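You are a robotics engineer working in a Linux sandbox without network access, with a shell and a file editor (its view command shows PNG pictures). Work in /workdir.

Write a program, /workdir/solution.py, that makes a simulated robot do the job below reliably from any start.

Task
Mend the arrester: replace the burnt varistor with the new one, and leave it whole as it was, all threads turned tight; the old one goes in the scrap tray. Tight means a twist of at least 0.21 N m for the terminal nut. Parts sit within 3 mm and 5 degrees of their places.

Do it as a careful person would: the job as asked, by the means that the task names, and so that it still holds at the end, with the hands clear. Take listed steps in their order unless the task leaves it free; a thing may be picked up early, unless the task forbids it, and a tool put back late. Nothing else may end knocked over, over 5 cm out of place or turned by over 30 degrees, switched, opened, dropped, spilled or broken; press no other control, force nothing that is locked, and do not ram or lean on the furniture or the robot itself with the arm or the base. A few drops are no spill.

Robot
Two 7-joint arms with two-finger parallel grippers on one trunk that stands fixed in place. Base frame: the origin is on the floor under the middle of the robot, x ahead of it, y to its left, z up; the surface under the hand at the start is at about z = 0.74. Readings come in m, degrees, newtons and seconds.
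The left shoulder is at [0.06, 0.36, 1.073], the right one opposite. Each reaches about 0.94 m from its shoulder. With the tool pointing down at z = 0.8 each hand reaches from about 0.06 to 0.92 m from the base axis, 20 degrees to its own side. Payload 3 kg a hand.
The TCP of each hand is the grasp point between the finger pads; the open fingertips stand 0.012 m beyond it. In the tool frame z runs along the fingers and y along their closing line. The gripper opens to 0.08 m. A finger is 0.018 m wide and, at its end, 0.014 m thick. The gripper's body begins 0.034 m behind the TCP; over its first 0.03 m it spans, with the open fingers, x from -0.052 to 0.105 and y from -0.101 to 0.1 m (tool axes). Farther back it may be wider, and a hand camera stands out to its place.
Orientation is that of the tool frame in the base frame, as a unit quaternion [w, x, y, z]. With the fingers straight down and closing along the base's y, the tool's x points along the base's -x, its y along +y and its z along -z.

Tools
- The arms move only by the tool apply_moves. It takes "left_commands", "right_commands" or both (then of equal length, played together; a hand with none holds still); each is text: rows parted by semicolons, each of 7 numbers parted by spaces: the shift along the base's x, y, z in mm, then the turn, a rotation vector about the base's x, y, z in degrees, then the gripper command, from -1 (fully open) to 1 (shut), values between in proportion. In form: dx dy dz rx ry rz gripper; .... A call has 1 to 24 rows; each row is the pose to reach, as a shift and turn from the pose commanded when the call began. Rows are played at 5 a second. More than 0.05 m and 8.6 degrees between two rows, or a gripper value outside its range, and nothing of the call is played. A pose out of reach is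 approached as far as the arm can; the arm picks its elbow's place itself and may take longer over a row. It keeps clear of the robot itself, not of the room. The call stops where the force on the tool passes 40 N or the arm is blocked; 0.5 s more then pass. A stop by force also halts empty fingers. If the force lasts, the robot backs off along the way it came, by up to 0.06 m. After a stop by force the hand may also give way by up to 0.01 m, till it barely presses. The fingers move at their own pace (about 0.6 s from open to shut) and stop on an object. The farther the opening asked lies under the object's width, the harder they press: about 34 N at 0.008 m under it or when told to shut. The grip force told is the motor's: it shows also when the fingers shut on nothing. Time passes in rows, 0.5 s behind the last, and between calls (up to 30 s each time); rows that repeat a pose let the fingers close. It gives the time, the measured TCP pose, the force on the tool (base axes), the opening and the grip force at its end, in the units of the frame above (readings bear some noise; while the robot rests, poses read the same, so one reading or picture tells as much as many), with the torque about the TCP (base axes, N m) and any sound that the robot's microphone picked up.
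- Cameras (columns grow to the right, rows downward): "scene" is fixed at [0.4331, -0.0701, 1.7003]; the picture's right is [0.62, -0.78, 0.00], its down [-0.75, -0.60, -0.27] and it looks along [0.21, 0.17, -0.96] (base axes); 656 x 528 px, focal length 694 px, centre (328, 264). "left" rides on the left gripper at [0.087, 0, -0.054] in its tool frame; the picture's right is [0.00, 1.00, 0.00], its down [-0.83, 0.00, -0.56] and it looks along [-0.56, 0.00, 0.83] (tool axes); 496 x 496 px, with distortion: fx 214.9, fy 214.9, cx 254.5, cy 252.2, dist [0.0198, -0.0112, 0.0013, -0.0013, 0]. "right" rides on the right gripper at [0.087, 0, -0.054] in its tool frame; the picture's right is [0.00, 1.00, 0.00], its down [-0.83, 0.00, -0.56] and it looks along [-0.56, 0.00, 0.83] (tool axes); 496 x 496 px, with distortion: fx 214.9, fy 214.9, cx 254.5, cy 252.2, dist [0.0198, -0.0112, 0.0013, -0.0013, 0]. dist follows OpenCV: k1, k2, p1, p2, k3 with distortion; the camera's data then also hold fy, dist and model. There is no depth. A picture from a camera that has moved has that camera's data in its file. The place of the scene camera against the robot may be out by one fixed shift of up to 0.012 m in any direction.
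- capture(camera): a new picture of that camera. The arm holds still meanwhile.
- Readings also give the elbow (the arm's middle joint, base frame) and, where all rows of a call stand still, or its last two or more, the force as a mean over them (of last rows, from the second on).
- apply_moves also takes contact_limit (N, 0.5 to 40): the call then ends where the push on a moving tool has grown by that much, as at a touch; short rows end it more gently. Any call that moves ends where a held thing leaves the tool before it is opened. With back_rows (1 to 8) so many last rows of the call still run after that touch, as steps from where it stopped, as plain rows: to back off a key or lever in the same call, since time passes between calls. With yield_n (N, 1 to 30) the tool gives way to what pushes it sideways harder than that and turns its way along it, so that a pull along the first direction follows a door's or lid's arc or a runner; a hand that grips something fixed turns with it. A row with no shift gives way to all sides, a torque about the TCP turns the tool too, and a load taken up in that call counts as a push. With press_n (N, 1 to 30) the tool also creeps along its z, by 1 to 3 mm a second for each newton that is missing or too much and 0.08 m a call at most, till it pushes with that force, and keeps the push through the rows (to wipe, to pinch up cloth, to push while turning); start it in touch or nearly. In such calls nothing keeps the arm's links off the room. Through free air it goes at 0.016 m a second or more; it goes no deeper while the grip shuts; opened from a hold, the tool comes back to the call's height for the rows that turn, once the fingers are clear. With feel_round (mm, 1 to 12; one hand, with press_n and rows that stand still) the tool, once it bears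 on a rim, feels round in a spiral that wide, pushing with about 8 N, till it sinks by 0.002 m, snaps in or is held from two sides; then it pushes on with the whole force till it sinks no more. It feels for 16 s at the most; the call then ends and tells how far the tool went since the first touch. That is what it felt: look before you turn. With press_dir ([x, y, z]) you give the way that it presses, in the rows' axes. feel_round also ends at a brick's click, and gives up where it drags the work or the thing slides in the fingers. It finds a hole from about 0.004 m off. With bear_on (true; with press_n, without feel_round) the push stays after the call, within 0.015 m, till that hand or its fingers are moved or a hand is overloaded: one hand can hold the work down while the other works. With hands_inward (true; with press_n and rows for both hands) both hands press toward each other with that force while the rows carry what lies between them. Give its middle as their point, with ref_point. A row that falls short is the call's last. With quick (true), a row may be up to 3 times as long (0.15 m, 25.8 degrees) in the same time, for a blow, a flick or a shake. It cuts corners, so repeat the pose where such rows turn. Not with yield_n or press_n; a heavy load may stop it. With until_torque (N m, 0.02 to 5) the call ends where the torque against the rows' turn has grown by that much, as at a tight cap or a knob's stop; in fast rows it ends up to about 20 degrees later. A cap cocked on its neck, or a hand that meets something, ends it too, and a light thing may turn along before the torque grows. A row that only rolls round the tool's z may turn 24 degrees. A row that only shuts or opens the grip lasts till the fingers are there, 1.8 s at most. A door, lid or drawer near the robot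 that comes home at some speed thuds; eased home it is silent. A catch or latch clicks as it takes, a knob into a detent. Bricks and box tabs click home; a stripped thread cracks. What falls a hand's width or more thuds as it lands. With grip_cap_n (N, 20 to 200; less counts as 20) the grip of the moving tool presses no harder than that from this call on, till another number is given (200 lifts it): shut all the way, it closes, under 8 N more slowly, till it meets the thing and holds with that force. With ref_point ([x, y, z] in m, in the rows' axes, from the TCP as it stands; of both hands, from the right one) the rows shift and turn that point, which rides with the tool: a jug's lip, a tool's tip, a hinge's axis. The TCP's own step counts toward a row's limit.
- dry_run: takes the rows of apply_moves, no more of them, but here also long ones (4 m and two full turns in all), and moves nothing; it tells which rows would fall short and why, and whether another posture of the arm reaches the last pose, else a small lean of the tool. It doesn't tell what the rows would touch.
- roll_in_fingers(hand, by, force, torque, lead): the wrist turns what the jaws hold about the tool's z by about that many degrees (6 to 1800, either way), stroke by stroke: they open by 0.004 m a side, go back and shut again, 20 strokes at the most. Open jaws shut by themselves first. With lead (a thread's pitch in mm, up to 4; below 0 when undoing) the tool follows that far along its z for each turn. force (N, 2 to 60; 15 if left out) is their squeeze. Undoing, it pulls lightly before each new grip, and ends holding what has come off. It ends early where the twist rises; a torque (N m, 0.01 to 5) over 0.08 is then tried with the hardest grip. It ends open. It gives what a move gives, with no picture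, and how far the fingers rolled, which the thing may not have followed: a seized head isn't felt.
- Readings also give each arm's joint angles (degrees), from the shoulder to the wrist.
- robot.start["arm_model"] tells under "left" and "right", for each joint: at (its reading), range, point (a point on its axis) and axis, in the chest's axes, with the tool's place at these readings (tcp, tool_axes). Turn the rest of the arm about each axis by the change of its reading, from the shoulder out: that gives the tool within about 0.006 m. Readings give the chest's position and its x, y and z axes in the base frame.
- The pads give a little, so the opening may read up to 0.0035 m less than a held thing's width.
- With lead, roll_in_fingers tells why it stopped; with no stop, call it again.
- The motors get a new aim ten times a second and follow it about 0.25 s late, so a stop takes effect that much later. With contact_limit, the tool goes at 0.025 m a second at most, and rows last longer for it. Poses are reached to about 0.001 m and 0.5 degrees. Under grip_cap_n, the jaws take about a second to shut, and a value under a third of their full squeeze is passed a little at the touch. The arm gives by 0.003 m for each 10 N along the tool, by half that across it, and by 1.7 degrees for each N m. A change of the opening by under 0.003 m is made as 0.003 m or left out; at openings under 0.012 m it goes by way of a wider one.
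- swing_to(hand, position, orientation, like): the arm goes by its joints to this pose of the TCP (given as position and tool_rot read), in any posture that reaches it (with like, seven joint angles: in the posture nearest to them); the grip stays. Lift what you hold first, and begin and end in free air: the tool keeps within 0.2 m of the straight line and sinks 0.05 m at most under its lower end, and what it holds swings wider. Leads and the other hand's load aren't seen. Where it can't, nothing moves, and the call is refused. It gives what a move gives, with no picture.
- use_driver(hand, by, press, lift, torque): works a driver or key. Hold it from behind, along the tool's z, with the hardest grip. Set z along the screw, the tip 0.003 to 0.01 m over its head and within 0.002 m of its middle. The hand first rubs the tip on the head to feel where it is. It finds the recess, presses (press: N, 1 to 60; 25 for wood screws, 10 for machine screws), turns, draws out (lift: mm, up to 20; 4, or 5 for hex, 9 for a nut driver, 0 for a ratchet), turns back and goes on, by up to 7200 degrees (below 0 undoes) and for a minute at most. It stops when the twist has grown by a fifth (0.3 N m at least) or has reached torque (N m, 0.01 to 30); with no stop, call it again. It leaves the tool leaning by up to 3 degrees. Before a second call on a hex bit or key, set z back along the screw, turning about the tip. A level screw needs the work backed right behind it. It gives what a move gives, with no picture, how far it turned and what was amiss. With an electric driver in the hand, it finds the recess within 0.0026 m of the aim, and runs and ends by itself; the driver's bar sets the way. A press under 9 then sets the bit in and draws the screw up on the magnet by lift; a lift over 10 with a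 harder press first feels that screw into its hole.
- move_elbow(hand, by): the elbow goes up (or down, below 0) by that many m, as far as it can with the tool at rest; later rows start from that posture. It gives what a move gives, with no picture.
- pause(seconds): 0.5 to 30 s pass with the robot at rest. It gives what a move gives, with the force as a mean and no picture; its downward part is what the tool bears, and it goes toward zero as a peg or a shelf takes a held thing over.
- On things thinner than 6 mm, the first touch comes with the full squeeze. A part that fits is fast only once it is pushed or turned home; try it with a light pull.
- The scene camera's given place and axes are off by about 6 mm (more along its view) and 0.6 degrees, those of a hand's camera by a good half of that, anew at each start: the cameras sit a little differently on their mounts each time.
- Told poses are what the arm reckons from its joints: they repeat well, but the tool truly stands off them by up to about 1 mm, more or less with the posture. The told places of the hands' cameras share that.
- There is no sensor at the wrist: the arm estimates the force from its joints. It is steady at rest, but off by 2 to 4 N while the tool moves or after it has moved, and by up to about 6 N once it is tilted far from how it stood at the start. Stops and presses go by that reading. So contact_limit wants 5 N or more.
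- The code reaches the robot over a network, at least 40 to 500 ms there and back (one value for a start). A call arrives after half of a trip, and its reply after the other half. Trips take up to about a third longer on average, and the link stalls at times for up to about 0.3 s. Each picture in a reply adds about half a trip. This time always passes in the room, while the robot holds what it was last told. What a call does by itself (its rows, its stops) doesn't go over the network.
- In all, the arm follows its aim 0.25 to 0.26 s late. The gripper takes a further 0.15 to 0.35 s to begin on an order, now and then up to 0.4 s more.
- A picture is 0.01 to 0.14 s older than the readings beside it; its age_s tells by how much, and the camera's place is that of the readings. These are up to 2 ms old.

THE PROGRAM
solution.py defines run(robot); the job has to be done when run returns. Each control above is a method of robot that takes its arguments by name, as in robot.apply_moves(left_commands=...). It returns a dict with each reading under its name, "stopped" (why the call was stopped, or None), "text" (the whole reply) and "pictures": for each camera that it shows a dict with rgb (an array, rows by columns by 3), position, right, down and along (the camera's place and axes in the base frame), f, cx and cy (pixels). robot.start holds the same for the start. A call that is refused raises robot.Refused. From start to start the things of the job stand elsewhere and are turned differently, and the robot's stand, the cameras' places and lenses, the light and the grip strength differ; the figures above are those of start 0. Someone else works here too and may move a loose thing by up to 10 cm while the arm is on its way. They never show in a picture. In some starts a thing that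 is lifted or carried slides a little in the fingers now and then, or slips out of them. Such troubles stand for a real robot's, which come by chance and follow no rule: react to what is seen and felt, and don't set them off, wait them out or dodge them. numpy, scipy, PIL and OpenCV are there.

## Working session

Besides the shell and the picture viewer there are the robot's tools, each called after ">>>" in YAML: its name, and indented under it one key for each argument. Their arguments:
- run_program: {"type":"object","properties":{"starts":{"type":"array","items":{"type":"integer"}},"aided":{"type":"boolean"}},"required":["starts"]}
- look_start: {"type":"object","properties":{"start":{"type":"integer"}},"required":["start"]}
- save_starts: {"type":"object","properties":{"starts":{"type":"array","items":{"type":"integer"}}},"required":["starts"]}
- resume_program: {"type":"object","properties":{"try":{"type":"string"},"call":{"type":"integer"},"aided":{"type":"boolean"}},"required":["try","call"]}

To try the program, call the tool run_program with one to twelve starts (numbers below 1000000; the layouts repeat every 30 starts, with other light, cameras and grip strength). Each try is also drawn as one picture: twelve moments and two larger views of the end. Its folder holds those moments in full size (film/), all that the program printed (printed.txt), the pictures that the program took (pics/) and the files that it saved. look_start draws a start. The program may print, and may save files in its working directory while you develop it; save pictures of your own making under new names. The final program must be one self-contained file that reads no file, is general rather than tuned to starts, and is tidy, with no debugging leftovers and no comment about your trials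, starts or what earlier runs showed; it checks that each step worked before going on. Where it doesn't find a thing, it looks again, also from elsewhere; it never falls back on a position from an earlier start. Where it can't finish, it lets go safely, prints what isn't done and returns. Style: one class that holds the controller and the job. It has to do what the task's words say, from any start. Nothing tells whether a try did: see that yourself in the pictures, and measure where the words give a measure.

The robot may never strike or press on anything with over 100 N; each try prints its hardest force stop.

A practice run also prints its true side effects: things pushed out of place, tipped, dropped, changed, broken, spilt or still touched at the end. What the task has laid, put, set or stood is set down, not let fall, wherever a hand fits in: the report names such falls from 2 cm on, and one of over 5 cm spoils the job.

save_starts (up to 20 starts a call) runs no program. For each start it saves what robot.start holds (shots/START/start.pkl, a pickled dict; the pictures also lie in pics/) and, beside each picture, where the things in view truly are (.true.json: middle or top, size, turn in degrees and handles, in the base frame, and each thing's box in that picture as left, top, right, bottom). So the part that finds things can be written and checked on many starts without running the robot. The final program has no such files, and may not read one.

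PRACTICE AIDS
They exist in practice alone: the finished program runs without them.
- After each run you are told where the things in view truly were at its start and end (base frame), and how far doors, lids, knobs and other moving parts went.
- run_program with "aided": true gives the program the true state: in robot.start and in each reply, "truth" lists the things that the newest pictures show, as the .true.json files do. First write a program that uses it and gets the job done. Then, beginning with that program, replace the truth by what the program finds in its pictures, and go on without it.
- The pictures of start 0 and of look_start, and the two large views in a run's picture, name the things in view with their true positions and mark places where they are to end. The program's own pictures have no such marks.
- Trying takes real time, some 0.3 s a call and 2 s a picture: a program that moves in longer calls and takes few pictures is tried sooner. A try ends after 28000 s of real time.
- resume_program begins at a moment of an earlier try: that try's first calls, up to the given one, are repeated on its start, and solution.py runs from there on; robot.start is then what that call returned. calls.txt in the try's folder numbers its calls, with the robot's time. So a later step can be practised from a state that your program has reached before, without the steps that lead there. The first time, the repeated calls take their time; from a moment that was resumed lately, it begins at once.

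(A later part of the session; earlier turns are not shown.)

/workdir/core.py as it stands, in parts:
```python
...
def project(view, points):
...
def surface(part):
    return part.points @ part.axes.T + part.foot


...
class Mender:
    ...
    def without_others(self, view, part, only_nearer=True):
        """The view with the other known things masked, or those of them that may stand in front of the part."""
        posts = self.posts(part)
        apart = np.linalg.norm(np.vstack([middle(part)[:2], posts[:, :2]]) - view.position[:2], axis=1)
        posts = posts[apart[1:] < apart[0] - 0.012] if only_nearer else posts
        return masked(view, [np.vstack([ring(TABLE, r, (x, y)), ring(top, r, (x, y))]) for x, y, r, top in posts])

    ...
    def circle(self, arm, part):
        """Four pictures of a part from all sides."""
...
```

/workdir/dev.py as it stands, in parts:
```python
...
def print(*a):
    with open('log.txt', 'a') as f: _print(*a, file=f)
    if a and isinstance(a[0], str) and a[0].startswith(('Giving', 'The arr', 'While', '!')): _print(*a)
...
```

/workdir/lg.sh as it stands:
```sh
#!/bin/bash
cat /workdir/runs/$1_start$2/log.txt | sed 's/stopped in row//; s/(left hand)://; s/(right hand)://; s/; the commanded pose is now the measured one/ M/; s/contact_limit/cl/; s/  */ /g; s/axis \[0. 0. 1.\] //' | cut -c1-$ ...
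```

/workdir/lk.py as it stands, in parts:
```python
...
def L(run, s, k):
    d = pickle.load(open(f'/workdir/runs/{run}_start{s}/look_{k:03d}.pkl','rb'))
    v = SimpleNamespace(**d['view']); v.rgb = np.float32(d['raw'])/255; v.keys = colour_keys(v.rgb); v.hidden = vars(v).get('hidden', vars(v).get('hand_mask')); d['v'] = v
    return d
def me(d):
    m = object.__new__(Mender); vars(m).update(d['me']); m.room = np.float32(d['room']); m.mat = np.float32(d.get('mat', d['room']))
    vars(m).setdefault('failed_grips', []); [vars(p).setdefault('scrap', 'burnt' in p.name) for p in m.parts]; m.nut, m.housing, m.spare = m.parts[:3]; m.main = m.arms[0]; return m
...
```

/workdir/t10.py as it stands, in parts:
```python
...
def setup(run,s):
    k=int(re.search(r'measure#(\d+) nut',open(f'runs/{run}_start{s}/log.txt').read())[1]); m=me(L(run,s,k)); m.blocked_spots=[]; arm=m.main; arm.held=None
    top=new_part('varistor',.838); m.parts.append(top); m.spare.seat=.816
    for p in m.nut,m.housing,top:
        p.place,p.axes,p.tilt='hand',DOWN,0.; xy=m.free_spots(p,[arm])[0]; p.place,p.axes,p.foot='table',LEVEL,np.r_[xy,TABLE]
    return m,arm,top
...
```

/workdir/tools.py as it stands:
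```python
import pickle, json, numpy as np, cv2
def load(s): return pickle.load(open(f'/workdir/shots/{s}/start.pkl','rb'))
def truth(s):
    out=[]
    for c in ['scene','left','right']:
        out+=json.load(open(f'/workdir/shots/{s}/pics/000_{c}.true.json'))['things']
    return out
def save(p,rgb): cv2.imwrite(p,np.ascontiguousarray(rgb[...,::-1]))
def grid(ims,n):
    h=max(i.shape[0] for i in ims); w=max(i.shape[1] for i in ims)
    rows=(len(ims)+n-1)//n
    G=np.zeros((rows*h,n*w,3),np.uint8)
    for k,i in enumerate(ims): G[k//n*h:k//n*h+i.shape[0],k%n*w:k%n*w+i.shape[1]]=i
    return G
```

```bash
cd /workdir && grep -H -B3 -A12 'slipped out' runs/0{1,2}*/log.txt | grep -E 'slipped|left the tool|sighting|examine' | sed 's/runs\///; s/\/log.txt//; s/stopped in row//; s/(left hand)://; s/  */ /g' | cut -c1-150 | grep -v DROP | tail -n 120; grep -h 'LAY' runs/02[89]*/log.txt
```

```text
023_start28-[111 189s] sighting#13 varistor [0.51 0.35] 0.96 err [ 0. -0.6 -1. ] tilt 0 yaw -151
023_start28-[123 204s] examine#17 left varistor [509.9 355.9 750.9] [('0/94', 0.77, 172), ('74/78', 0.33, -50)] err [-0.1 -0.1 -0.1] tilt 0 yaw -151
023_start28:Trying again: the burnt varistor slipped out of the fingers.
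023_start28-[145 242s] sighting#20 burnt varistor [ 0.53 -0.05] 0.46 err [ 5.2 -4. -8. ] tilt 90 yaw -126
023_start29:Trying again: the varistor slipped out of the fingers.
023_start29-[113 205s] sighting#13 varistor [ 0.29 -0.11] 0.4 err [-264. -139.5 -33. ] tilt 0 yaw -89
023_start29-[124 219s] examine#17 left varistor [ 286. -110.5 751. ] [('100/173', 0.2, -129), ('98/18', 0.17, -134)] err [-302. -337.5 0. ] tilt 0 yaw
023_start29-[132 235s] sighting#20 varistor [ 0.28 -0.12] 0.33 err [-266.9 -144.6 -33. ] tilt 0 yaw -89
023_start29-[143 248s] examine#24 left varistor [ 283.1 -115.6 751. ] [('92/-180', 0.21, -107), ('91/30', 0.08, -144)] err [-304.9 -342.6 0. ] tilt 0 
023_start29-[151 264s] sighting#27 varistor [ 0.29 -0.12] 0.26 err [-263.9 -147.1 -33. ] tilt 0 yaw -89
023_start29-[157 274s] sighting#30 varistor [ 0.47 -0.29] 0.3 err [ -80. -322.7 -33. ] tilt 0 yaw -89
023_start29-[171 292s] examine#34 left varistor [ 470. -293.7 751. ] [('114/89', 0.18, -79), ('92/108', 0.17, -84)] err [-118. -520.7 0. ] tilt 0 yaw 
023_start29-[178 306s] sighting#37 varistor [0.33 0.37] 0.35 err [-262.6 142.7 -1. ] tilt 0 yaw 81
023_start9:Trying again: the varistor slipped out of the fingers.
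023_start9-[110 198s] sighting#13 varistor [ 1.03 -0.42] 0.55 err [ 330. -399.7 -33. ] tilt 0 yaw -90
024_start0:Trying again: the housing slipped out of the fingers.
024_start0-[95 173s] sighting#11 housing [ 0.58 -0.03] 0.95 err [ -2.9 -1.7 -23. ] tilt 90 yaw -63
024_start0-[106 185s] examine#15 left housing [585.6 -32.1 771.7] [('89/-153', 0.59, 152), ('91/16', 0.28, -188)] err [-0.4 -0.1 -1.3] tilt 90 yaw -63
024_start0-[132 234s] examine#19 left housing [541.7 280.9 791. ] [('0/-6', 0.72, 313), ('177/101', 0.27, -238)] err [-0.3 -0.1 -0. ] tilt 0 yaw -96
024_start12:Trying again: the housing slipped out of the fingers.
024_start12-[96 180s] sighting#11 housing [0.59 0.26] 0.99 err [ 1.7 4.7 -23. ] tilt 90 yaw -6
024_start12-[107 194s] examine#15 left housing [584.1 254.7 772.2] [('89/84', 0.58, 153), ('92/-94', 0.32, -150)] err [ 0.1 0.7 -0.8] tilt 90 yaw -6
024_start12-[121 221s] sighting#18 housing [0.58 0.26] 0.99 err [ 2. 1.2 -22. ] tilt 90 yaw -6
024_start12-[132 234s] examine#22 left housing [583.3 254.7 771.2] [('88/84', 0.56, 125), ('92/-95', 0.32, -154)] err [ 0.3 0.7 -0.8] tilt 90 yaw -6
024_start6:Trying again: the housing slipped out of the fingers.
024_start6-[95 162s] sighting#11 housing [ 0.48 -0.09] 0.96 err [ 2. -1.3 -23. ] tilt 90 yaw -169
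024_start6-[106 172s] examine#15 left housing [480.7 -86.6 772.2] [('90/-79', 0.61, 167), ('86/115', 0.33, -126)] err [-0.3 -0.6 -0.8] tilt 90 yaw -16
024_start6-[131 220s] examine#19 left housing [ 425.2 -185.2 771.9] [('89/141', 0.58, 165), ('88/-39', 0.32, -175)] err [-0.8 -0.2 -1.1] tilt 90 yaw 5
025_start11-[97 191s] play {} [650.2 30.8 911.2 -14.4 -0.1 0. ] F [-0.5, -2.7, -1.2] gap 0.0 4 the held thing left the tool; the commanded pose is now
025_start11:Trying again: the varistor slipped out of the fingers.
025_start11-[128 241s] sighting#14 burnt varistor [ 0.61 -0.16] 0.97 err [ 8.8 -2.3 -4. ] tilt 0 yaw -60
027_start30:Trying again: the new varistor slipped out of the fingers.
027_start30-[142 228s] sighting#20 new varistor [0.67 0.28] 0.99 err [ 2.3 -0.4 -1. ] tilt 0 yaw 156
027_start30-[154 241s] examine#24 left new varistor [670.7 275.3 750.5] [('1/53', 0.76, 172), ('89/77', 0.34, -42)] err [-0.3 0.3 -0.5] tilt 0 yaw 156
027_start30-[216 343s] play {} [599.2 170.3 829.1 -42.8 -0.1 -0.1] F [1.1, -0.6, -0.3] gap 0.0 5 the held thing left the tool; the commanded pose is n
027_start30:Trying again: the nut slipped out of the fingers.
027_start30-[223 351s] sighting#38 nut [0.54 0.12] 1.0 err [ 1.5 -0.2 1. ] tilt 180 yaw 12
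027_start30-[234 362s] examine#42 left nut [541.4 118.7 749. ] [('179/-12', 0.65, 166), ('2/-8', 0.73, 130)] err [ 0.4 -0.3 -0. ] tilt 180 yaw 12
027_start30-[254 385s] play {} [549.8 268.4 783.5 -11.6 45.2 0.1] F [-0.8, -0.4, 1.0] gap 0.0 7 the held thing left the tool; the commanded pose is no
027_start30:Trying again: the nut slipped out of the fingers.
027_start30-[262 395s] sighting#45 nut [0.51 0.28] 0.97 no truth
027_start30-[273 408s] examine#49 left nut [510.4 281.3 749. ] [('179/-12', 0.68, 187), ('3/167', 0.75, 138)] no truth
027_start30-[328 456s] examine#53 left nut [526.7 248.2 756. ] [('90/105', 0.69, 115), ('86/-73', 0.63, 88)] err [-0.3 -0.8 0. ] tilt 90 yaw -165
027_start32-[69 129s] play {} [636.9 -26.5 914.3 7.9 -0.1 -0.4] F [0.5, 0.0, -1.1] gap 0.0 8 the held thing left the tool; the commanded pose is now t
027_start32:Trying again: the nut slipped out of the fingers.
027_start32-[77 141s] sighting#10 nut [ 0.65 -0.03] 0.76 err [ 5. -10. -10.] tilt 180 yaw 0
027_start32-[92 156s] examine#14 left nut [646. -22.1 762.4] [('21/-29', 0.56, 25), ('93/141', 0.53, 17)] err [ 0. -1.1 2.4] tilt 180 yaw 0
027_start32-[110 184s] sighting#17 nut [ 0.65 -0.03] 0.77 err [ 6. -9.7 -10. ] tilt 180 yaw 0
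027_start32-[123 197s] examine#21 left nut [646.3 -21.4 762.6] [('16/172', 0.58, 29), ('84/10', 0.52, 15)] err [ 0.3 -0.4 2.6] tilt 180 yaw 0
027_start32-[257 407s] play {} [487. 92.4 783.2 -55.5 0.1 0.1] F [0.8, 0.0, -0.3] gap 0.0 1 the held thing left the tool; the commanded pose is now th
027_start32:Trying again: the nut slipped out of the fingers.
027_start32-[265 419s] sighting#49 nut [0.46 0.15] 0.94 err [0.5 1. 1. ] tilt 0 yaw -169
027_start32-[277 433s] examine#53 left nut [463.5 152. 749. ] [('90/-161', 0.0, -67), ('87/80', 0.0, -72)] err [ -9.5 -75. 0. ] tilt 0 yaw -169
027_start32-[285 452s] sighting#56 nut [0.47 0.23] 0.95 err [0.5 1. 1. ] tilt 0 yaw -169
027_start32-[299 468s] examine#60 left nut [472.7 226.5 747.9] [('0/-117', 0.86, 173), ('180/145', 0.52, 52)] err [-0.3 -0.5 -1.1] tilt 0 yaw -169
027_start32-[321 510s] play {} [ 649.3 -70.5 910.9 -101.2 0. 0. ] F [0.8, -0.1, -1.2] gap 0.0 4 the held thing left the tool; the commanded pose is no
027_start32:Trying again: the varistor slipped out of the fingers.
027_start32-[334 532s] play {} [ 650.3 -70.1 911.6 -101.2 0. 0. ] F [0.5, -0.1, -1.3] gap 0.0192 4 the held thing left the tool; the commanded pose is
027_start32:Trying again: the varistor slipped out of the fingers.
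027_start32-[506 817s] play {} [ 473.9 226.6 773.5 -183.9 0.1 -0.2] F [0.7, -0.8, -0.8] gap 0.0 2 the held thing left the tool; the commanded pose is 
027_start32:Trying again: the nut slipped out of the fingers.
027_start32-[514 833s] sighting#105 nut [0.48 0.23] 0.95 err [0.1 1.6 1. ] tilt 0 yaw -176
027_start32-[528 851s] examine#109 left nut [481.7 233.6 747.4] [('1/-15', 0.87, 169), ('179/149', 0.57, 89)] err [-0.3 0.6 -1.6] tilt 0 yaw -176
027_start33-[97 185s] play {} [700.2 178.3 910.7 -41.1 0.2 0.3] F [-0.6, 0.6, -1.0] gap 0.0144 4 the held thing left the tool; the commanded pose is n
027_start33:Trying again: the varistor slipped out of the fingers.
027_start44-[149 275s] play {} [ 540.8 311.2 776.4 -136.8 0. 0.3] F [0.6, -1.2, 2.3] gap 0.02 2 the held thing left the tool; the commanded pose is no
027_start44:Trying again: the varistor slipped out of the fingers.
027_start44-[156 285s] sighting#21 varistor [0.54 0.31] 0.91 err [ 0.6 -2.6 -1. ] tilt 0 yaw 126
027_start44-[169 302s] examine#25 left varistor [540.3 310.5 750.6] [('1/30', 0.74, 175), ('86/77', 0.35, -39)] err [ 0.3 0.5 -0.4] tilt 0 yaw 126
028_start69:Trying again: the nut slipped out of the fingers.
028_start69-[329 520s] play {} [529.6 120.1 842.2 -42.2 0. 0.1] F [0.1, 1.5, -0.3] gap 0.0 5 the held thing left the tool; the commanded pose is now t
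028_start69:Trying again: the varistor slipped out of the fingers.
028_start69-[337 530s] sighting#52 varistor [0.49 0.07] 0.84 err [ 6.1 1.5 -1. ] tilt 0 yaw -130
028_start69-[349 542s] examine#56 left varistor [486.3 71. 750.8] [('1/-1', 0.82, 209), ('103/35', 0.45, 0)] err [ 0.3 -0. -0.2] tilt 0 yaw -130
028_start76-[203 348s] play {} [290.2 -19.6 828.3 -93.9 -0.2 -0.1] F [0.5, 0.4, 0.3] gap 0.0198 4 the held thing left the tool; the commanded pose is 
028_start76:Trying again: the new varistor slipped out of the fingers.
028_start76-[211 360s] sighting#31 new varistor [ 0.29 -0.02] 0.97 err [ 1.8 0.5 -1. ] tilt 0 yaw -21
028_start76-[222 374s] examine#35 left new varistor [285.6 -23.1 750.6] [('0/-107', 0.8, 199), ('100/17', 0.34, -49)] err [ 0.6 -0.1 -0.4] tilt 0 yaw 
028_start76-[431 511s] play {} [ 335.6 -77.1 774.7 -215.6 0.2 -0.2] F [-1.3, -1.2, 0.6] gap 0.0189 3 the held thing left the tool; the commanded pose 
028_start76:Trying again: the varistor slipped out of the fingers.
028_start76-[440 527s] sighting#47 varistor [ 0.3 -0.06] 0.97 err [ 1.3 1. -5. ] tilt 90 yaw 30
028_start76-[451 540s] examine#51 left varistor [302.9 -64.8 754.7] [('90/118', 0.74, 131), ('81/42', 0.33, -56)] err [-0.1 0.2 -0.3] tilt 90 yaw 30
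028_start76-[482 587s] examine#55 left varistor [299.9 60.9 750.4] [('1/-162', 0.7, 142), ('99/52', 0.42, -15)] err [-0.1 -0.1 -0.6] tilt 0 yaw 27
029_start102-[71 124s] play {'contact_limit': 7} [660.5 159.5 772.5 -92.5 -0.2 -0.1] F [0.4, -0.5, -1.3] gap 0.0 1 the held thing left the tool; the c
029_start102:Trying again: the nut slipped out of the fingers.
029_start102-[79 134s] sighting#10 nut [0.66 0.16] 0.96 err [ 1.7 -2.5 1. ] tilt 0 yaw -171
029_start102-[93 148s] examine#14 left nut [659.2 159.7 748.7] [('0/35', 0.91, 207), ('179/164', 0.59, 115)] err [ 0.2 -0.3 -0.3] tilt 0 yaw -171
029_start104-[81 162s] play {} [500.4 179.2 928.6 -87.6 0.1 0.1] F [-0.3, -0.6, -0.1] gap 0.0078 5 the held thing left the tool; the commanded pose is
029_start104:Trying again: the housing slipped out of the fingers.
029_start104-[352 466s] play {} [ 640.1 -20.9 913.8 -112.2 0.1 0.5] F [-1.1, -0.4, 0.8] gap 0.0292 5 the held thing left the tool; the commanded pose 
029_start104:Trying again: the housing slipped out of the fingers.
029_start104-[359 476s] sighting#35 housing [ 0.71 -0.07] 0.94 err [ 5. -3.2 -23. ] tilt 90 yaw 57
029_start104-[373 501s] examine#39 right housing [709.3 -64.3 773. ] [('90/-33', 0.66, 217), ('90/160', 0.33, -117)] err [ 1.3 -1.3 0. ] tilt 90 yaw 5
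029_start104-[383 525s] sighting#42 housing [ 0.71 -0.06] 0.93 err [ -0.3 -1. -23. ] tilt 90 yaw 57
029_start104-[394 540s] examine#46 left housing [708.7 -64.6 772.3] [('90/-33', 0.57, 141), ('89/161', 0.26, -205)] err [ 0.7 -1.6 -0.7] tilt 90 yaw 5
029_start104-[403 560s] sighting#49 housing [ 0.71 -0.06] 0.94 err [ 1.1 -0.7 -23. ] tilt 90 yaw 57
029_start104-[414 573s] examine#53 left housing [709.4 -64.9 772.5] [('89/-33', 0.53, 91), ('85/160', 0.26, -206)] err [ 1.4 -1.9 -0.5] tilt 90 yaw 57
029_start95-[111 192s] play {} [658.3 -67.7 924.7 42.5 -0.2 0.3] F [1.0, 0.3, 1.0] gap 0.0 7 the held thing left the tool; the commanded pose is now t
029_start95:Trying again: the burnt varistor slipped out of the fingers.
029_start95-[118 201s] sighting#14 burnt varistor [ 0.67 -0.06] 0.51 err [ 9.3 -4.3 -4. ] tilt 180 yaw 50
029_start95-[152 258s] sighting#20 new varistor [0.53 0.07] 0.98 err [ 2.8 -0.5 -5. ] tilt 90 yaw 120
029_start95-[160 266s] examine#24 left new varistor [523.5 74.3 753.8] [('90/31', 0.89, 105), ('89/132', 0.48, 6)] err [-0.5 -0.7 -1.2] tilt 90 yaw 12
029_start95-[203 330s] play {} [541.7 270.2 896.3 -55.5 0.1 0.1] F [0.1, -0.4, -0.7] gap 0.0 9 the held thing left the tool; the commanded pose is now
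029_start95:Trying again: the new varistor slipped out of the fingers.
029_start95-[210 338s] sighting#33 new varistor [0.63 0.2 ] 0.97 err [ 0.6 0.9 -5. ] tilt 90 yaw -127
029_start95-[224 353s] examine#37 left new varistor [629.9 203. 754. ] [('89/142', 0.8, 152), ('85/43', 0.4, -23)] err [-0.1 0. -1. ] tilt 90 yaw -127
029_start95-[243 379s] sighting#40 new varistor [0.63 0.2 ] 0.97 err [-0.3 -0.5 -5. ] tilt 90 yaw -127
029_start95-[255 393s] examine#44 left new varistor [629.9 203. 754. ] [('89/142', 0.81, 152), ('6/103', 0.42, -15)] err [-0.1 -0. -1. ] tilt 90 yaw -
029_start95-[431 616s] play {} [ 516.3 -95.3 820. -167.3 54.9 -0.4] F [1.2, 0.2, -0.5] gap 0.0 4 the held thing left the tool; the commanded pose is n
029_start95:Trying again: the new varistor slipped out of the fingers.
029_start95-[440 630s] sighting#76 new varistor [ 0.66 -0.33] 0.72 err [ -39.1 -460. -33. ] tilt 0 yaw -90
029_start95-[453 649s] examine#80 right new varistor [ 660.9 -331. 751. ] [('90/97', 0.23, -43), ('90/124', 0.21, -54)] err [ -39.1 -460. -32. ] tilt 
029_start95-[460 662s] sighting#83 new varistor [ 0.6 -0.3] 0.67 err [-102.8 -434.3 -33. ] tilt 0 yaw -90
029_start95-[473 684s] examine#87 right new varistor [ 597.2 -305.3 751. ] [('90/79', 0.29, -30), ('90/52', 0.27, -45)] err [-102.8 -434.3 -32. ] tilt
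029_start95-[480 697s] sighting#90 new varistor [ 0.69 -0.3 ] 0.55 err [ -10.9 -432.9 -33. ] tilt 0 yaw -90
029_start95-[490 713s] examine#94 right new varistor [ 689.1 -303.9 751. ] [('90/87', 0.34, -21), ('90/19', 0.28, -37)] err [ -10.9 -432.9 -32. ] tilt
029_start95-[497 725s] sighting#97 new varistor [ 0.74 -0.26] 0.52 err [ 43.8 -385.8 -33. ] tilt 0 yaw -90
029_start95-[511 747s] examine#101 right new varistor [ 743.8 -256.8 751. ] [('90/21', 0.24, -43), ('90/101', 0.11, -62)] err [ 43.8 -385.8 -32. ] til
029_start99-[95 163s] play {} [699.4 -20.5 911.1 4.2 0. -0.1] F [-0.3, -0.3, -0.3] gap 0.019 4 the held thing left the tool; the commanded pose is now
029_start99:Trying again: the varistor slipped out of the fingers.
[145 246s] LAY failed the fingers met something over the new varistor
[206 337s] LAY varistor tight lying [ 399. -140.  751. -152.   55.    0.]
[164 301s] LAY failed no place
[387 659s] LAY varistor tight lying [ 540. -123.  751. -171.   55.    0.]
[133 217s] LAY new varistor tight lying [ 562.  172.  751. -111.   55.    0.]
[250 386s] LAY varistor tight lying [666. 324. 751.  56.  55.   0.]
[133 246s] LAY new varistor tight lying [775. 200. 751.  75.  55.   0.]
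[276 490s] LAY varistor tight lying [676. 294. 751.  41.  55.   0.]
[127 224s] LAY failed the new varistor has moved
[152 262s] LAY failed the left hand did not get where it was sent
[172 291s] LAY new varistor tight lying [ 506.  -75.  751. -170.   55.    0.]
[264 429s] LAY failed no place
[132 239s] LAY new varistor tight lying [421.  95. 751. -97.  55.   0.]
[218 378s] LAY failed the left hand did not get where it was sent
[133 238s] LAY new varistor tight lying [319.  16. 751. -76.  55.   0.]
[259 423s] LAY failed no place
[181 281s] LAY new varistor far upright [827. 117. 759.   0. -35.   0.]
[197 396s] LAY new varistor far upright [822. 138. 759. -20. -35.   0.]
[141 265s] LAY failed no place
[130 245s] LAY new varistor tight lying [ 597.  -15.  751. -151.   55.    0.]
[197 323s] LAY new varistor far upright [846. 125. 759. -30. -35.   0.]
[133 221s] LAY new varistor tight lying [ 516.   62.  751. -150.   55.    0.]
[144 259s] LAY failed the fingers met something over the new varistor
[176 281s] LAY new varistor far upright [819.  63. 759. -20. -35.   0.]
```

```bash
cd /workdir && cat > t13.py <<'E'
import glob, pickle, numpy as np, re
from types import SimpleNamespace
import core
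n=0
for d in sorted(glob.glob('runs/02[5-9]_start*')):
    fs=sorted(glob.glob(d+'/look_*.pkl'))
    if not fs: continue
    tr=[];nv=[]
    for f in fs[:40]:
        try: x=pickle.load(open(f,'rb'))
        except Exception as e: continue
        tr+=[t['centre'] for t in x['truth'] if t['name']=='scrap tray' and 'centre' in t]
    if tr:
        n+=1
        m=np.ptp(np.array(tr),axis=0).max()
        if m>.002: print(d,m)
print(n)
E
python t13.py; grep -H 'has moved\|is not where it was' runs/0*/log.txt | cut -c1-120; cat lk.py
```

```text
runs/029_start82 0.007000000000000006
runs/029_start95 0.008999999999999994
36
runs/016_start12/log.txt:Trying again: the burnt varistor is not where it was.
runs/016_start3/log.txt:Trying again: the burnt varistor is not where it was.
runs/020_start16/log.txt:Trying again: the nut is not where it was.
runs/020_start16/log.txt:Trying again: the nut is not where it was.
runs/020_start16/log.txt:Trying again: the nut is not where it was.
runs/021_start22/log.txt:Trying again: the nut has moved.
runs/021_start22/log.txt:Trying again: the nut has moved.
runs/021_start23/log.txt:Trying again: the nut has moved.
runs/021_start23/log.txt:Trying again: the nut has moved.
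runs/021_start23/log.txt:Trying again: the nut has moved.
runs/021_start25/log.txt:Trying again: the nut has moved.
runs/021_start25/log.txt:Trying again: the nut is not where it was.
runs/021_start25/log.txt:Trying again: the nut has moved.
runs/021_start25/log.txt:Trying again: the nut has moved.
runs/021_start25/log.txt:Trying again: the nut has moved.
runs/021_start25/log.txt:Trying again: the nut has moved.
runs/021_start25/log.txt:Trying again: the nut has moved.
runs/021_start25/log.txt:Trying again: the nut has moved.
runs/021_start25/log.txt:Trying again: the nut has moved.
runs/021_start25/log.txt:Trying again: the nut has moved.
runs/022_start23/log.txt:Trying again: the housing is not where it was.
runs/027_start30/log.txt:Trying again: the new varistor has moved.
runs/027_start32/log.txt:Trying again: the new varistor is not where it was.
runs/027_start32/log.txt:Trying again: the new varistor is not where it was.
runs/027_start37/log.txt:Trying again: the varistor has moved.
runs/028_start67/log.txt:[127 224s] LAY failed the new varistor has moved
runs/028_start67/log.txt:Trying again: the new varistor has moved.
runs/029_start102/log.txt:Trying again: the new varistor is not where it was.
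runs/029_start102/log.txt:Trying again: the new varistor is not where it was.
runs/029_start102/log.txt:Trying again: the new varistor is not where it was.
runs/029_start102/log.txt:Trying again: the new varistor is not where it was.
runs/029_start102/log.txt:Trying again: the new varistor is not where it was.
runs/029_start103/log.txt:Trying again: the new varistor is not where it was.
runs/029_start103/log.txt:Trying again: the varistor is not where it was.
import pickle, numpy as np, cv2, glob
from types import SimpleNamespace
import core
from core import *
from tools import save, grid
def L(run, s, k):
    d = pickle.load(open(f'/workdir/runs/{run}_start{s}/look_{k:03d}.pkl','rb'))
    v = SimpleNamespace(**d['view']); v.rgb = np.float32(d['raw'])/255; v.keys = colour_keys(v.rgb); v.hidden = vars(v).get('hidden', vars(v).get('hand_mask')); d['v'] = v
    return d
def me(d):
    m = object.__new__(Mender); vars(m).update(d['me']); m.room = np.float32(d['room']); m.mat = np.float32(d.get('mat', d['room']))
    vars(m).setdefault('failed_grips', []); [vars(p).setdefault('scrap', 'burnt' in p.name) for p in m.parts]; m.nut, m.housing, m.spare = m.parts[:3]; m.main = m.arms[0]; return m
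def crop(v, p, r=50, k=4, keys=False, lines=None):
    c = project(v, p).round().astype(int); im = (v.rgb*255).astype(np.uint8)
    if keys:
        im = np.zeros_like(im)
        for n, col in dict(mat=(40,60,140), red=(220,30,30), green=(30,200,30), gold=(240,200,30), grey=(150,150,150)).items(): im[v.keys[n]] = col
    im = cv2.copyMakeBorder(im, r,r,r,r, cv2.BORDER_CONSTANT); c = np.clip(c,0,495)
    im = cv2.resize(im[c[1]:c[1]+2*r, c[0]:c[0]+2*r], None, fx=k, fy=k, interpolation=cv2.INTER_CUBIC)
    for q in ([] if lines is None else project(v, lines)): cv2.circle(im, tuple(((q-c+r+.5)*k-.5).round().astype(int).tolist()), 1, (255,0,255), -1)
    return im
def tru(d, name):
    return [t for t in d['truth'] if 'centre' in t and t['name']==name]
```

```bash
cd /workdir && python - <<'E'
import glob,pickle
for s in (82,95):
    last=None
    for f in sorted(glob.glob(f'runs/029_start{s}/look_*.pkl')):
        x=pickle.load(open(f,'rb'))
        t=[(t['centre'],t['yaw']) for t in x['truth'] if t['name']=='scrap tray' and 'centre' in t]
        if t and t!=last: print(s,f[-7:-4],x['n'],t); last=t
E
./lg.sh 029 102 | grep -v 'play {.cl' | sed -n 14,75p | cut -c1-170;  ./lg.sh 029 82 | sed -n 14,50p | cut -c1-170
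```

```text
82 002 5 [([0.667, -0.007, 0.757], -87.0)]
82 017 146 [([0.672, -0.009, 0.757], -85.0)]
82 024 180 [([0.674, -0.009, 0.757], -84.0)]
82 044 280 [([0.676, -0.009, 0.757], -83.0)]
95 002 5 [([0.651, -0.088, 0.757], -99.0)]
95 013 116 [([0.652, -0.079, 0.757], -98.0)]
[111 180s] == carry varistor arrester -> table
[115 187s] grasp left varistor [ 700.2 29. 854. -152.4 -0.1 0. ] gap 0.0299 N 44.2
[116 188s] rest at [ 740. 160. 756. -132. 0. 0.] room 28.0
[123 198s] measure#17 varistor True [740.7 160.3 751. ] 0/-116 score 0.74 err [0.7 0.3 0. ] tilt 0 yaw -70
[123 198s] == carry burnt varistor arrester -> tray
[128 206s] grasp left burnt varistor [ 700.2 29.2 843.5 -132.3 0. -0. ] gap 0.0288 N 44.2
[129 208s] rest at [570. -10. 768. -12. 0. 0.] room 35.0
[136 220s] measure#18 burnt varistor True [570.4 -10.8 751. ] 0/-156 score 0.74 err [-0.6 -0.8 0. ] tilt 0 yaw 30
[136 220s] == carry burnt varistor table -> tray
[150 241s] examine#22 right burnt varistor [569.9 -9.7 751. ] [('0/-157', 0.77, 181)] err [-1.1 0.3 0. ] tilt 0 yaw 30
[151 243s] grip [570. -10. 756. -11. 0. 0.] then 0 room 28.0
[154 245s] measure#23 burnt varistor True [569.6 -10. 751. ] 0/-157 score 0.85 err [-1.4 -0. 0. ] tilt 0 yaw 30
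[156 248s] measure#24 burnt varistor True [569.8 -10.2 751. ] 0/-157 score 0.79 err [-1.2 -0.2 0. ] tilt 0 yaw 30
[157 250s] grasp right burnt varistor [569.9 -9.8 756. -10.6 0. 0. ] gap 0.0299 N 44.1
[158 251s] rest at [ 669. -147. 759. 29. 0. 0.] room 7.0
[161 254s] rest at [ 673. -141. 759. 29. 0. 0.] room 8.0
[167 263s] sighting#26 burnt varistor [ 0.68 -0.14] 0.95 err [ 8. 4.5 -4. ] tilt 0 yaw 70
[169 264s] grip [599. 90. 759. -0. -35. 0.] then -35 room 33.0
[175 275s] measure#27 new varistor True [597. 91.9 751. ] 0/0 score 0.71 err [-1. -1.1 0. ] tilt 0 yaw -71
[178 279s] measure#28 new varistor True [597.2 92.2 751. ] 0/0 score 0.71 err [-0.8 -0.8 0. ] tilt 0 yaw -71
[179 280s] grasp left new varistor [596.9 92.1 759. -0. -35. -0. ] gap 0.0293 N 44.1
[181 281s] LAY new varistor far upright [827. 117. 759. 0. -35. 0.]
[199 311s] sighting#31 new varistor [0.82 0.12] 0.82 err [-7. -1.7 -1. ] tilt 0 yaw -72
[212 325s] examine#35 left new varistor [828.3 115.6 751.5] [('0/-33', 0.88, 209), ('78/154', 0.46, 3)] err [ 0.3 -1.4 0.5] tilt 0 yaw -72
[212 325s] == carry new varistor table -> arrester
[221 327s] grip [ 828. 116. 759. -153. 55. 0.] then 55 room -4.0
[226 334s] measure#36 new varistor False [828.3 115.6 751. ] 0/0 score 0.05 err [ 0.3 -1.4 0. ] tilt 0 yaw -72
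Trying again: the new varistor is not where it was.
[235 347s] sighting#39 new varistor [0.82 0.12] 0.84 err [-9.2 -1.3 -1. ] tilt 0 yaw -72
[249 362s] examine#43 left new varistor [828.1 115.6 751.1] [('1/-56', 0.88, 209), ('102/81', 0.41, -15)] err [ 0.1 -1.4 0.1] tilt 0 yaw -72
[249 362s] == carry new varistor table -> arrester
[259 364s] grip [ 828. 116. 759. -153. 55. 0.] then 55 room -4.0
[264 371s] measure#44 new varistor False [828.1 115.6 751. ] 0/0 score 0.04 err [ 0.1 -1.4 0. ] tilt 0 yaw -72
Trying again: the new varistor is not where it was.
[273 385s] sighting#47 new varistor [0.82 0.12] 0.85 err [-7.7 -1.3 -1. ] tilt 0 yaw -72
[286 400s] examine#51 left new varistor [828.2 115.7 751.2] [('1/-50', 0.87, 206), ('100/84', 0.42, -13)] err [ 0.2 -1.3 0.2] tilt 0 yaw -72
[286 400s] == carry new varistor table -> arrester
[297 402s] grip [ 828. 116. 759. -133. 55. 0.] then 55 room -7.0
[302 409s] measure#52 new varistor False [828.2 115.7 751. ] 0/0 score 0.02 err [ 0.2 -1.3 0. ] tilt 0 yaw -72
Trying again: the new varistor is not where it was.
[311 422s] sighting#55 new varistor [0.82 0.12] 0.8 err [-8.4 -1.6 -1. ] tilt 0 yaw -72
[324 437s] examine#59 left new varistor [827.9 115.6 751.2] [('1/-25', 0.86, 199), ('80/157', 0.42, -13)] err [-0.1 -1.4 0.2] tilt 0 yaw -72
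[324 437s] == carry new varistor table -> arrester
[335 439s] grip [ 828. 116. 759. -153. 55. 0.] then 55 room -4.0
[340 446s] measure#60 new varistor False [827.9 115.6 751. ] 0/0 score 0.0 err [-0.1 -1.4 0. ] tilt 0 yaw -72
Trying again: the new varistor is not where it was.
[349 460s] sighting#63 new varistor [0.82 0.11] 0.87 err [-6.7 -3.6 -1. ] tilt 0 yaw -72
[362 474s] examine#67 left new varistor [828.1 115.6 751.3] [('1/-63', 0.87, 203), ('104/-16', 0.46, 6)] err [ 0.1 -1.4 0.3] tilt 0 yaw -72
[362 474s] == carry new varistor table -> arrester
[375 476s] grip [ 828. 116. 759. -133. 55. 0.] then 55 room -7.0
[380 484s] measure#68 new varistor False [828.1 115.6 751. ] 0/0 score 0.0 err [ 0.1 -1.4 0. ] tilt 0 yaw -72
Trying again: the new varistor is not where it was.
[389 496s] sighting#71 new varistor [0.82 0.11] 0.83 err [-8.7 -3.2 -1. ] tilt 0 yaw -72
[402 510s] examine#75 left new varistor [828.1 115.7 751.2] [('0/-76', 0.89, 213), ('76/154', 0.48, 12)] err [ 0.1 -1.3 0.2] tilt 0 yaw -72
[402 510s] == carry new varistor table -> arrester
[415 512s] grip [ 828. 116. 759. -173. 20. 0.] then 20 room -12.0
[420 518s] measure#76 new varistor True [828. 115.9 751. ] 0/0 score 0.93 err [-0. -1.1 0. ] tilt 0 yaw -72
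[422 523s] measure#77 new varistor True [828. 115.9 751. ] 0/0 score 0.85 err [-0. -1.1 0. ] tilt 0 yaw -72
[424 525s] grasp left new varistor [ 828. 115.7 759.6 -172.9 20.1 0. ] gap 0.029 N 44.3
[426 526s] rest at [ 530. -140. 760. -183. 20. 0.] room 50.0
[448 558s] examine#81 left new varistor [ 529.8 -140.4 751. ] [('1/21', 0.82, 197), ('81/19', 0.36, -37)] err [-0.2 -0.4 0. ] tilt 0 yaw -83
[448 558s] == carry new varistor table -> arrester
[74 148s] measure#8 nut True [660.1 309.6 749. ] 0/95 score 0.91 err [0.1 0.6 0. ] tilt 0 yaw -169
[74 148s] == carry housing arrester -> table
[80 161s] grasp left housing [700.6 180.4 858. -80.7 -0.1 -0.1] gap 0.0463 N 37.2
[81 163s] rest at [ 800. 270. 834. -141. 0. 0.] room 66.0
[85 173s] play {'cl': 7} [ 800.4 269.5 834.4 -140.8 -0. -0.3] F [-2.3, 0.3, 0.4] gap 0.0464 13 touch; line
[88 176s] measure#9 housing True [800.7 269.7 791.5] 0/164 score 0.76 err [0.7 0.7 0.5] tilt 0 yaw -150
[90 178s] == carry varistor arrester -> table
[94 186s] grasp left varistor [ 700.4 180.3 854. -140.8 0. -0. ] gap 0.0299 N 36.7
[95 187s] rest at [590. 270. 756. -21. 0. 0.] room 24.0
[99 199s] play {'cl': 7} [590.4 269.7 756.4 -20.6 0.1 0.3] F [-2.5, 0.9, 1.1] gap 0.0299 13 touch; line
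[102 202s] measure#11 varistor True [590.5 269.7 751. ] 0/-108 score 0.92 err [0.5 0.7 0. ] tilt 0 yaw 31
[102 202s] == carry burnt varistor arrester -> tray
[107 212s] grasp left burnt varistor [700.3 180.3 843.5 -20.7 -0.1 0. ] gap 0.0293 N 36.9
[108 214s] rest at [672. -7. 771. 49. 0. 0.] room 8.0
[112 219s] tray#12 True [0.678, 0.004] [0.667, -0.007, 0.757]
[112 219s] rest at [679. 4. 771. 49. 0. 0.] room 8.0
[114 225s] play {'cl': 7} [678.8 4. 770.6 49.4 0.2 -0.1] F [-2.0, 0.6, 1.8] gap 0.0292 16 touch; line
[118 228s] sighting#13 burnt varistor [0.69 0.01] 0.93 err [ 6.8 6.8 -4. ] tilt 0 yaw -20
[120 230s] grip [602. 182. 759. 9. -35. 0.] then 55 room 20.0
[124 235s] measure#14 new varistor True [595.7 183. 751. ] 0/0 score 0.67 err [-1.3 -0. 0. ] tilt 0 yaw -111
[127 240s] measure#15 new varistor True [595.8 183.3 751. ] 0/0 score 0.64 err [-1.2 0.3 0. ] tilt 0 yaw -111
[128 244s] grasp left new varistor [599.8 183.7 759. 9.5 -35. 0.1] gap 0.0295 N 36.8
[130 245s] LAY new varistor tight lying [ 597. -15. 751. -151. 55. 0.]
[136 262s] play {'cl': 7} [ 596.8 -15.7 780.7 -150.6 55.4 0.4] F [-2.8, -1.4, 2.4] gap 0.0295 13 touch; line
[137 263s] play {'cl': 7} [ 596.8 -15.8 779.8 -150. 55. 0.9] F [-2.4, -1.3, 1.5] gap 0.0295 3 touch; line
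[148 280s] sighting#18 new varistor [ 0.6 -0.01] 0.74 err [ 0.9 -0.8 -5. ] tilt 90 yaw 120
[162 297s] examine#22 left new varistor [603.4 -11.8 755. ] [('92/29', 0.67, 106), ('7/108', 0.42, -14)] err [0.4 0.2 0. ] tilt 90 yaw 120
[162 297s] == carry new varistor astray -> arrester
[165 300s] grip [ 596. -16. 759. -151. 55. 0.] then -33 room -0.0
[171 310s] play {'cl': 7} [ 596.9 -15.9 780.4 -150.8 55.1 0.3] F [-3.3, 1.1, 2.2] gap 0.0495 10 touch; line
[172 312s] play {'cl': 7} [ 596.6 -16.9 777.8 -150.8 54.7 0.2] F [-3.0, -1.1, 5.3] gap 0.0497 4 touch; line
[173 314s] play {'cl': 7} [ 596.5 -16.3 776.9 -150.8 54.7 0.2] F [-4.8, -0.8, 6.0] gap 0.0495 3 touch; line
Trying again: the fingers met something over the new varistor.
[182 328s] sighting#25 new varistor [ 0.6 -0.01] 0.67 err [ 1. -0.1 -5. ] tilt 90 yaw 120
[196 345s] examine#29 left new varistor [603.7 -12.1 755.4] [('91/29', 0.73, 136), ('84/112', 0.39, -31)] err [ 0.7 -0.1 0.4] tilt 90 yaw 120
[196 345s] == carry new varistor astray -> arrester
[199 348s] grip [ 599. -15. 759. -151. 20. 0.] then 20 room 1.0
```

```bash
cd /workdir && cat > t14.py <<'E'
from lk import *
ims=[]
for k in (36,76):
    d=L('029',102,k); m=me(d); v=m.without_others(d['v'],m.spare)
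    im=(v.rgb*255).astype(np.uint8).copy(); im[v.hidden>0]=im[v.hidden>0]//2
    for q in project(v,surface(m.spare)): cv2.circle(im,tuple(q.round().astype(int).tolist()),0,(255,0,255),-1)
    ims.append(im); print(d['pose'])
save('v/a.png',np.hstack(ims))
E
python t14.py
```

```text
[ 8.28200000e-01  1.15400000e-01  8.46800000e-01 -1.53078818e+02
  5.49172766e+01 -3.47816964e-01]
[ 8.28200000e-01  1.15800000e-01  8.11700000e-01 -1.72782556e+02
  2.00759861e+01 -3.04850402e-03]
```

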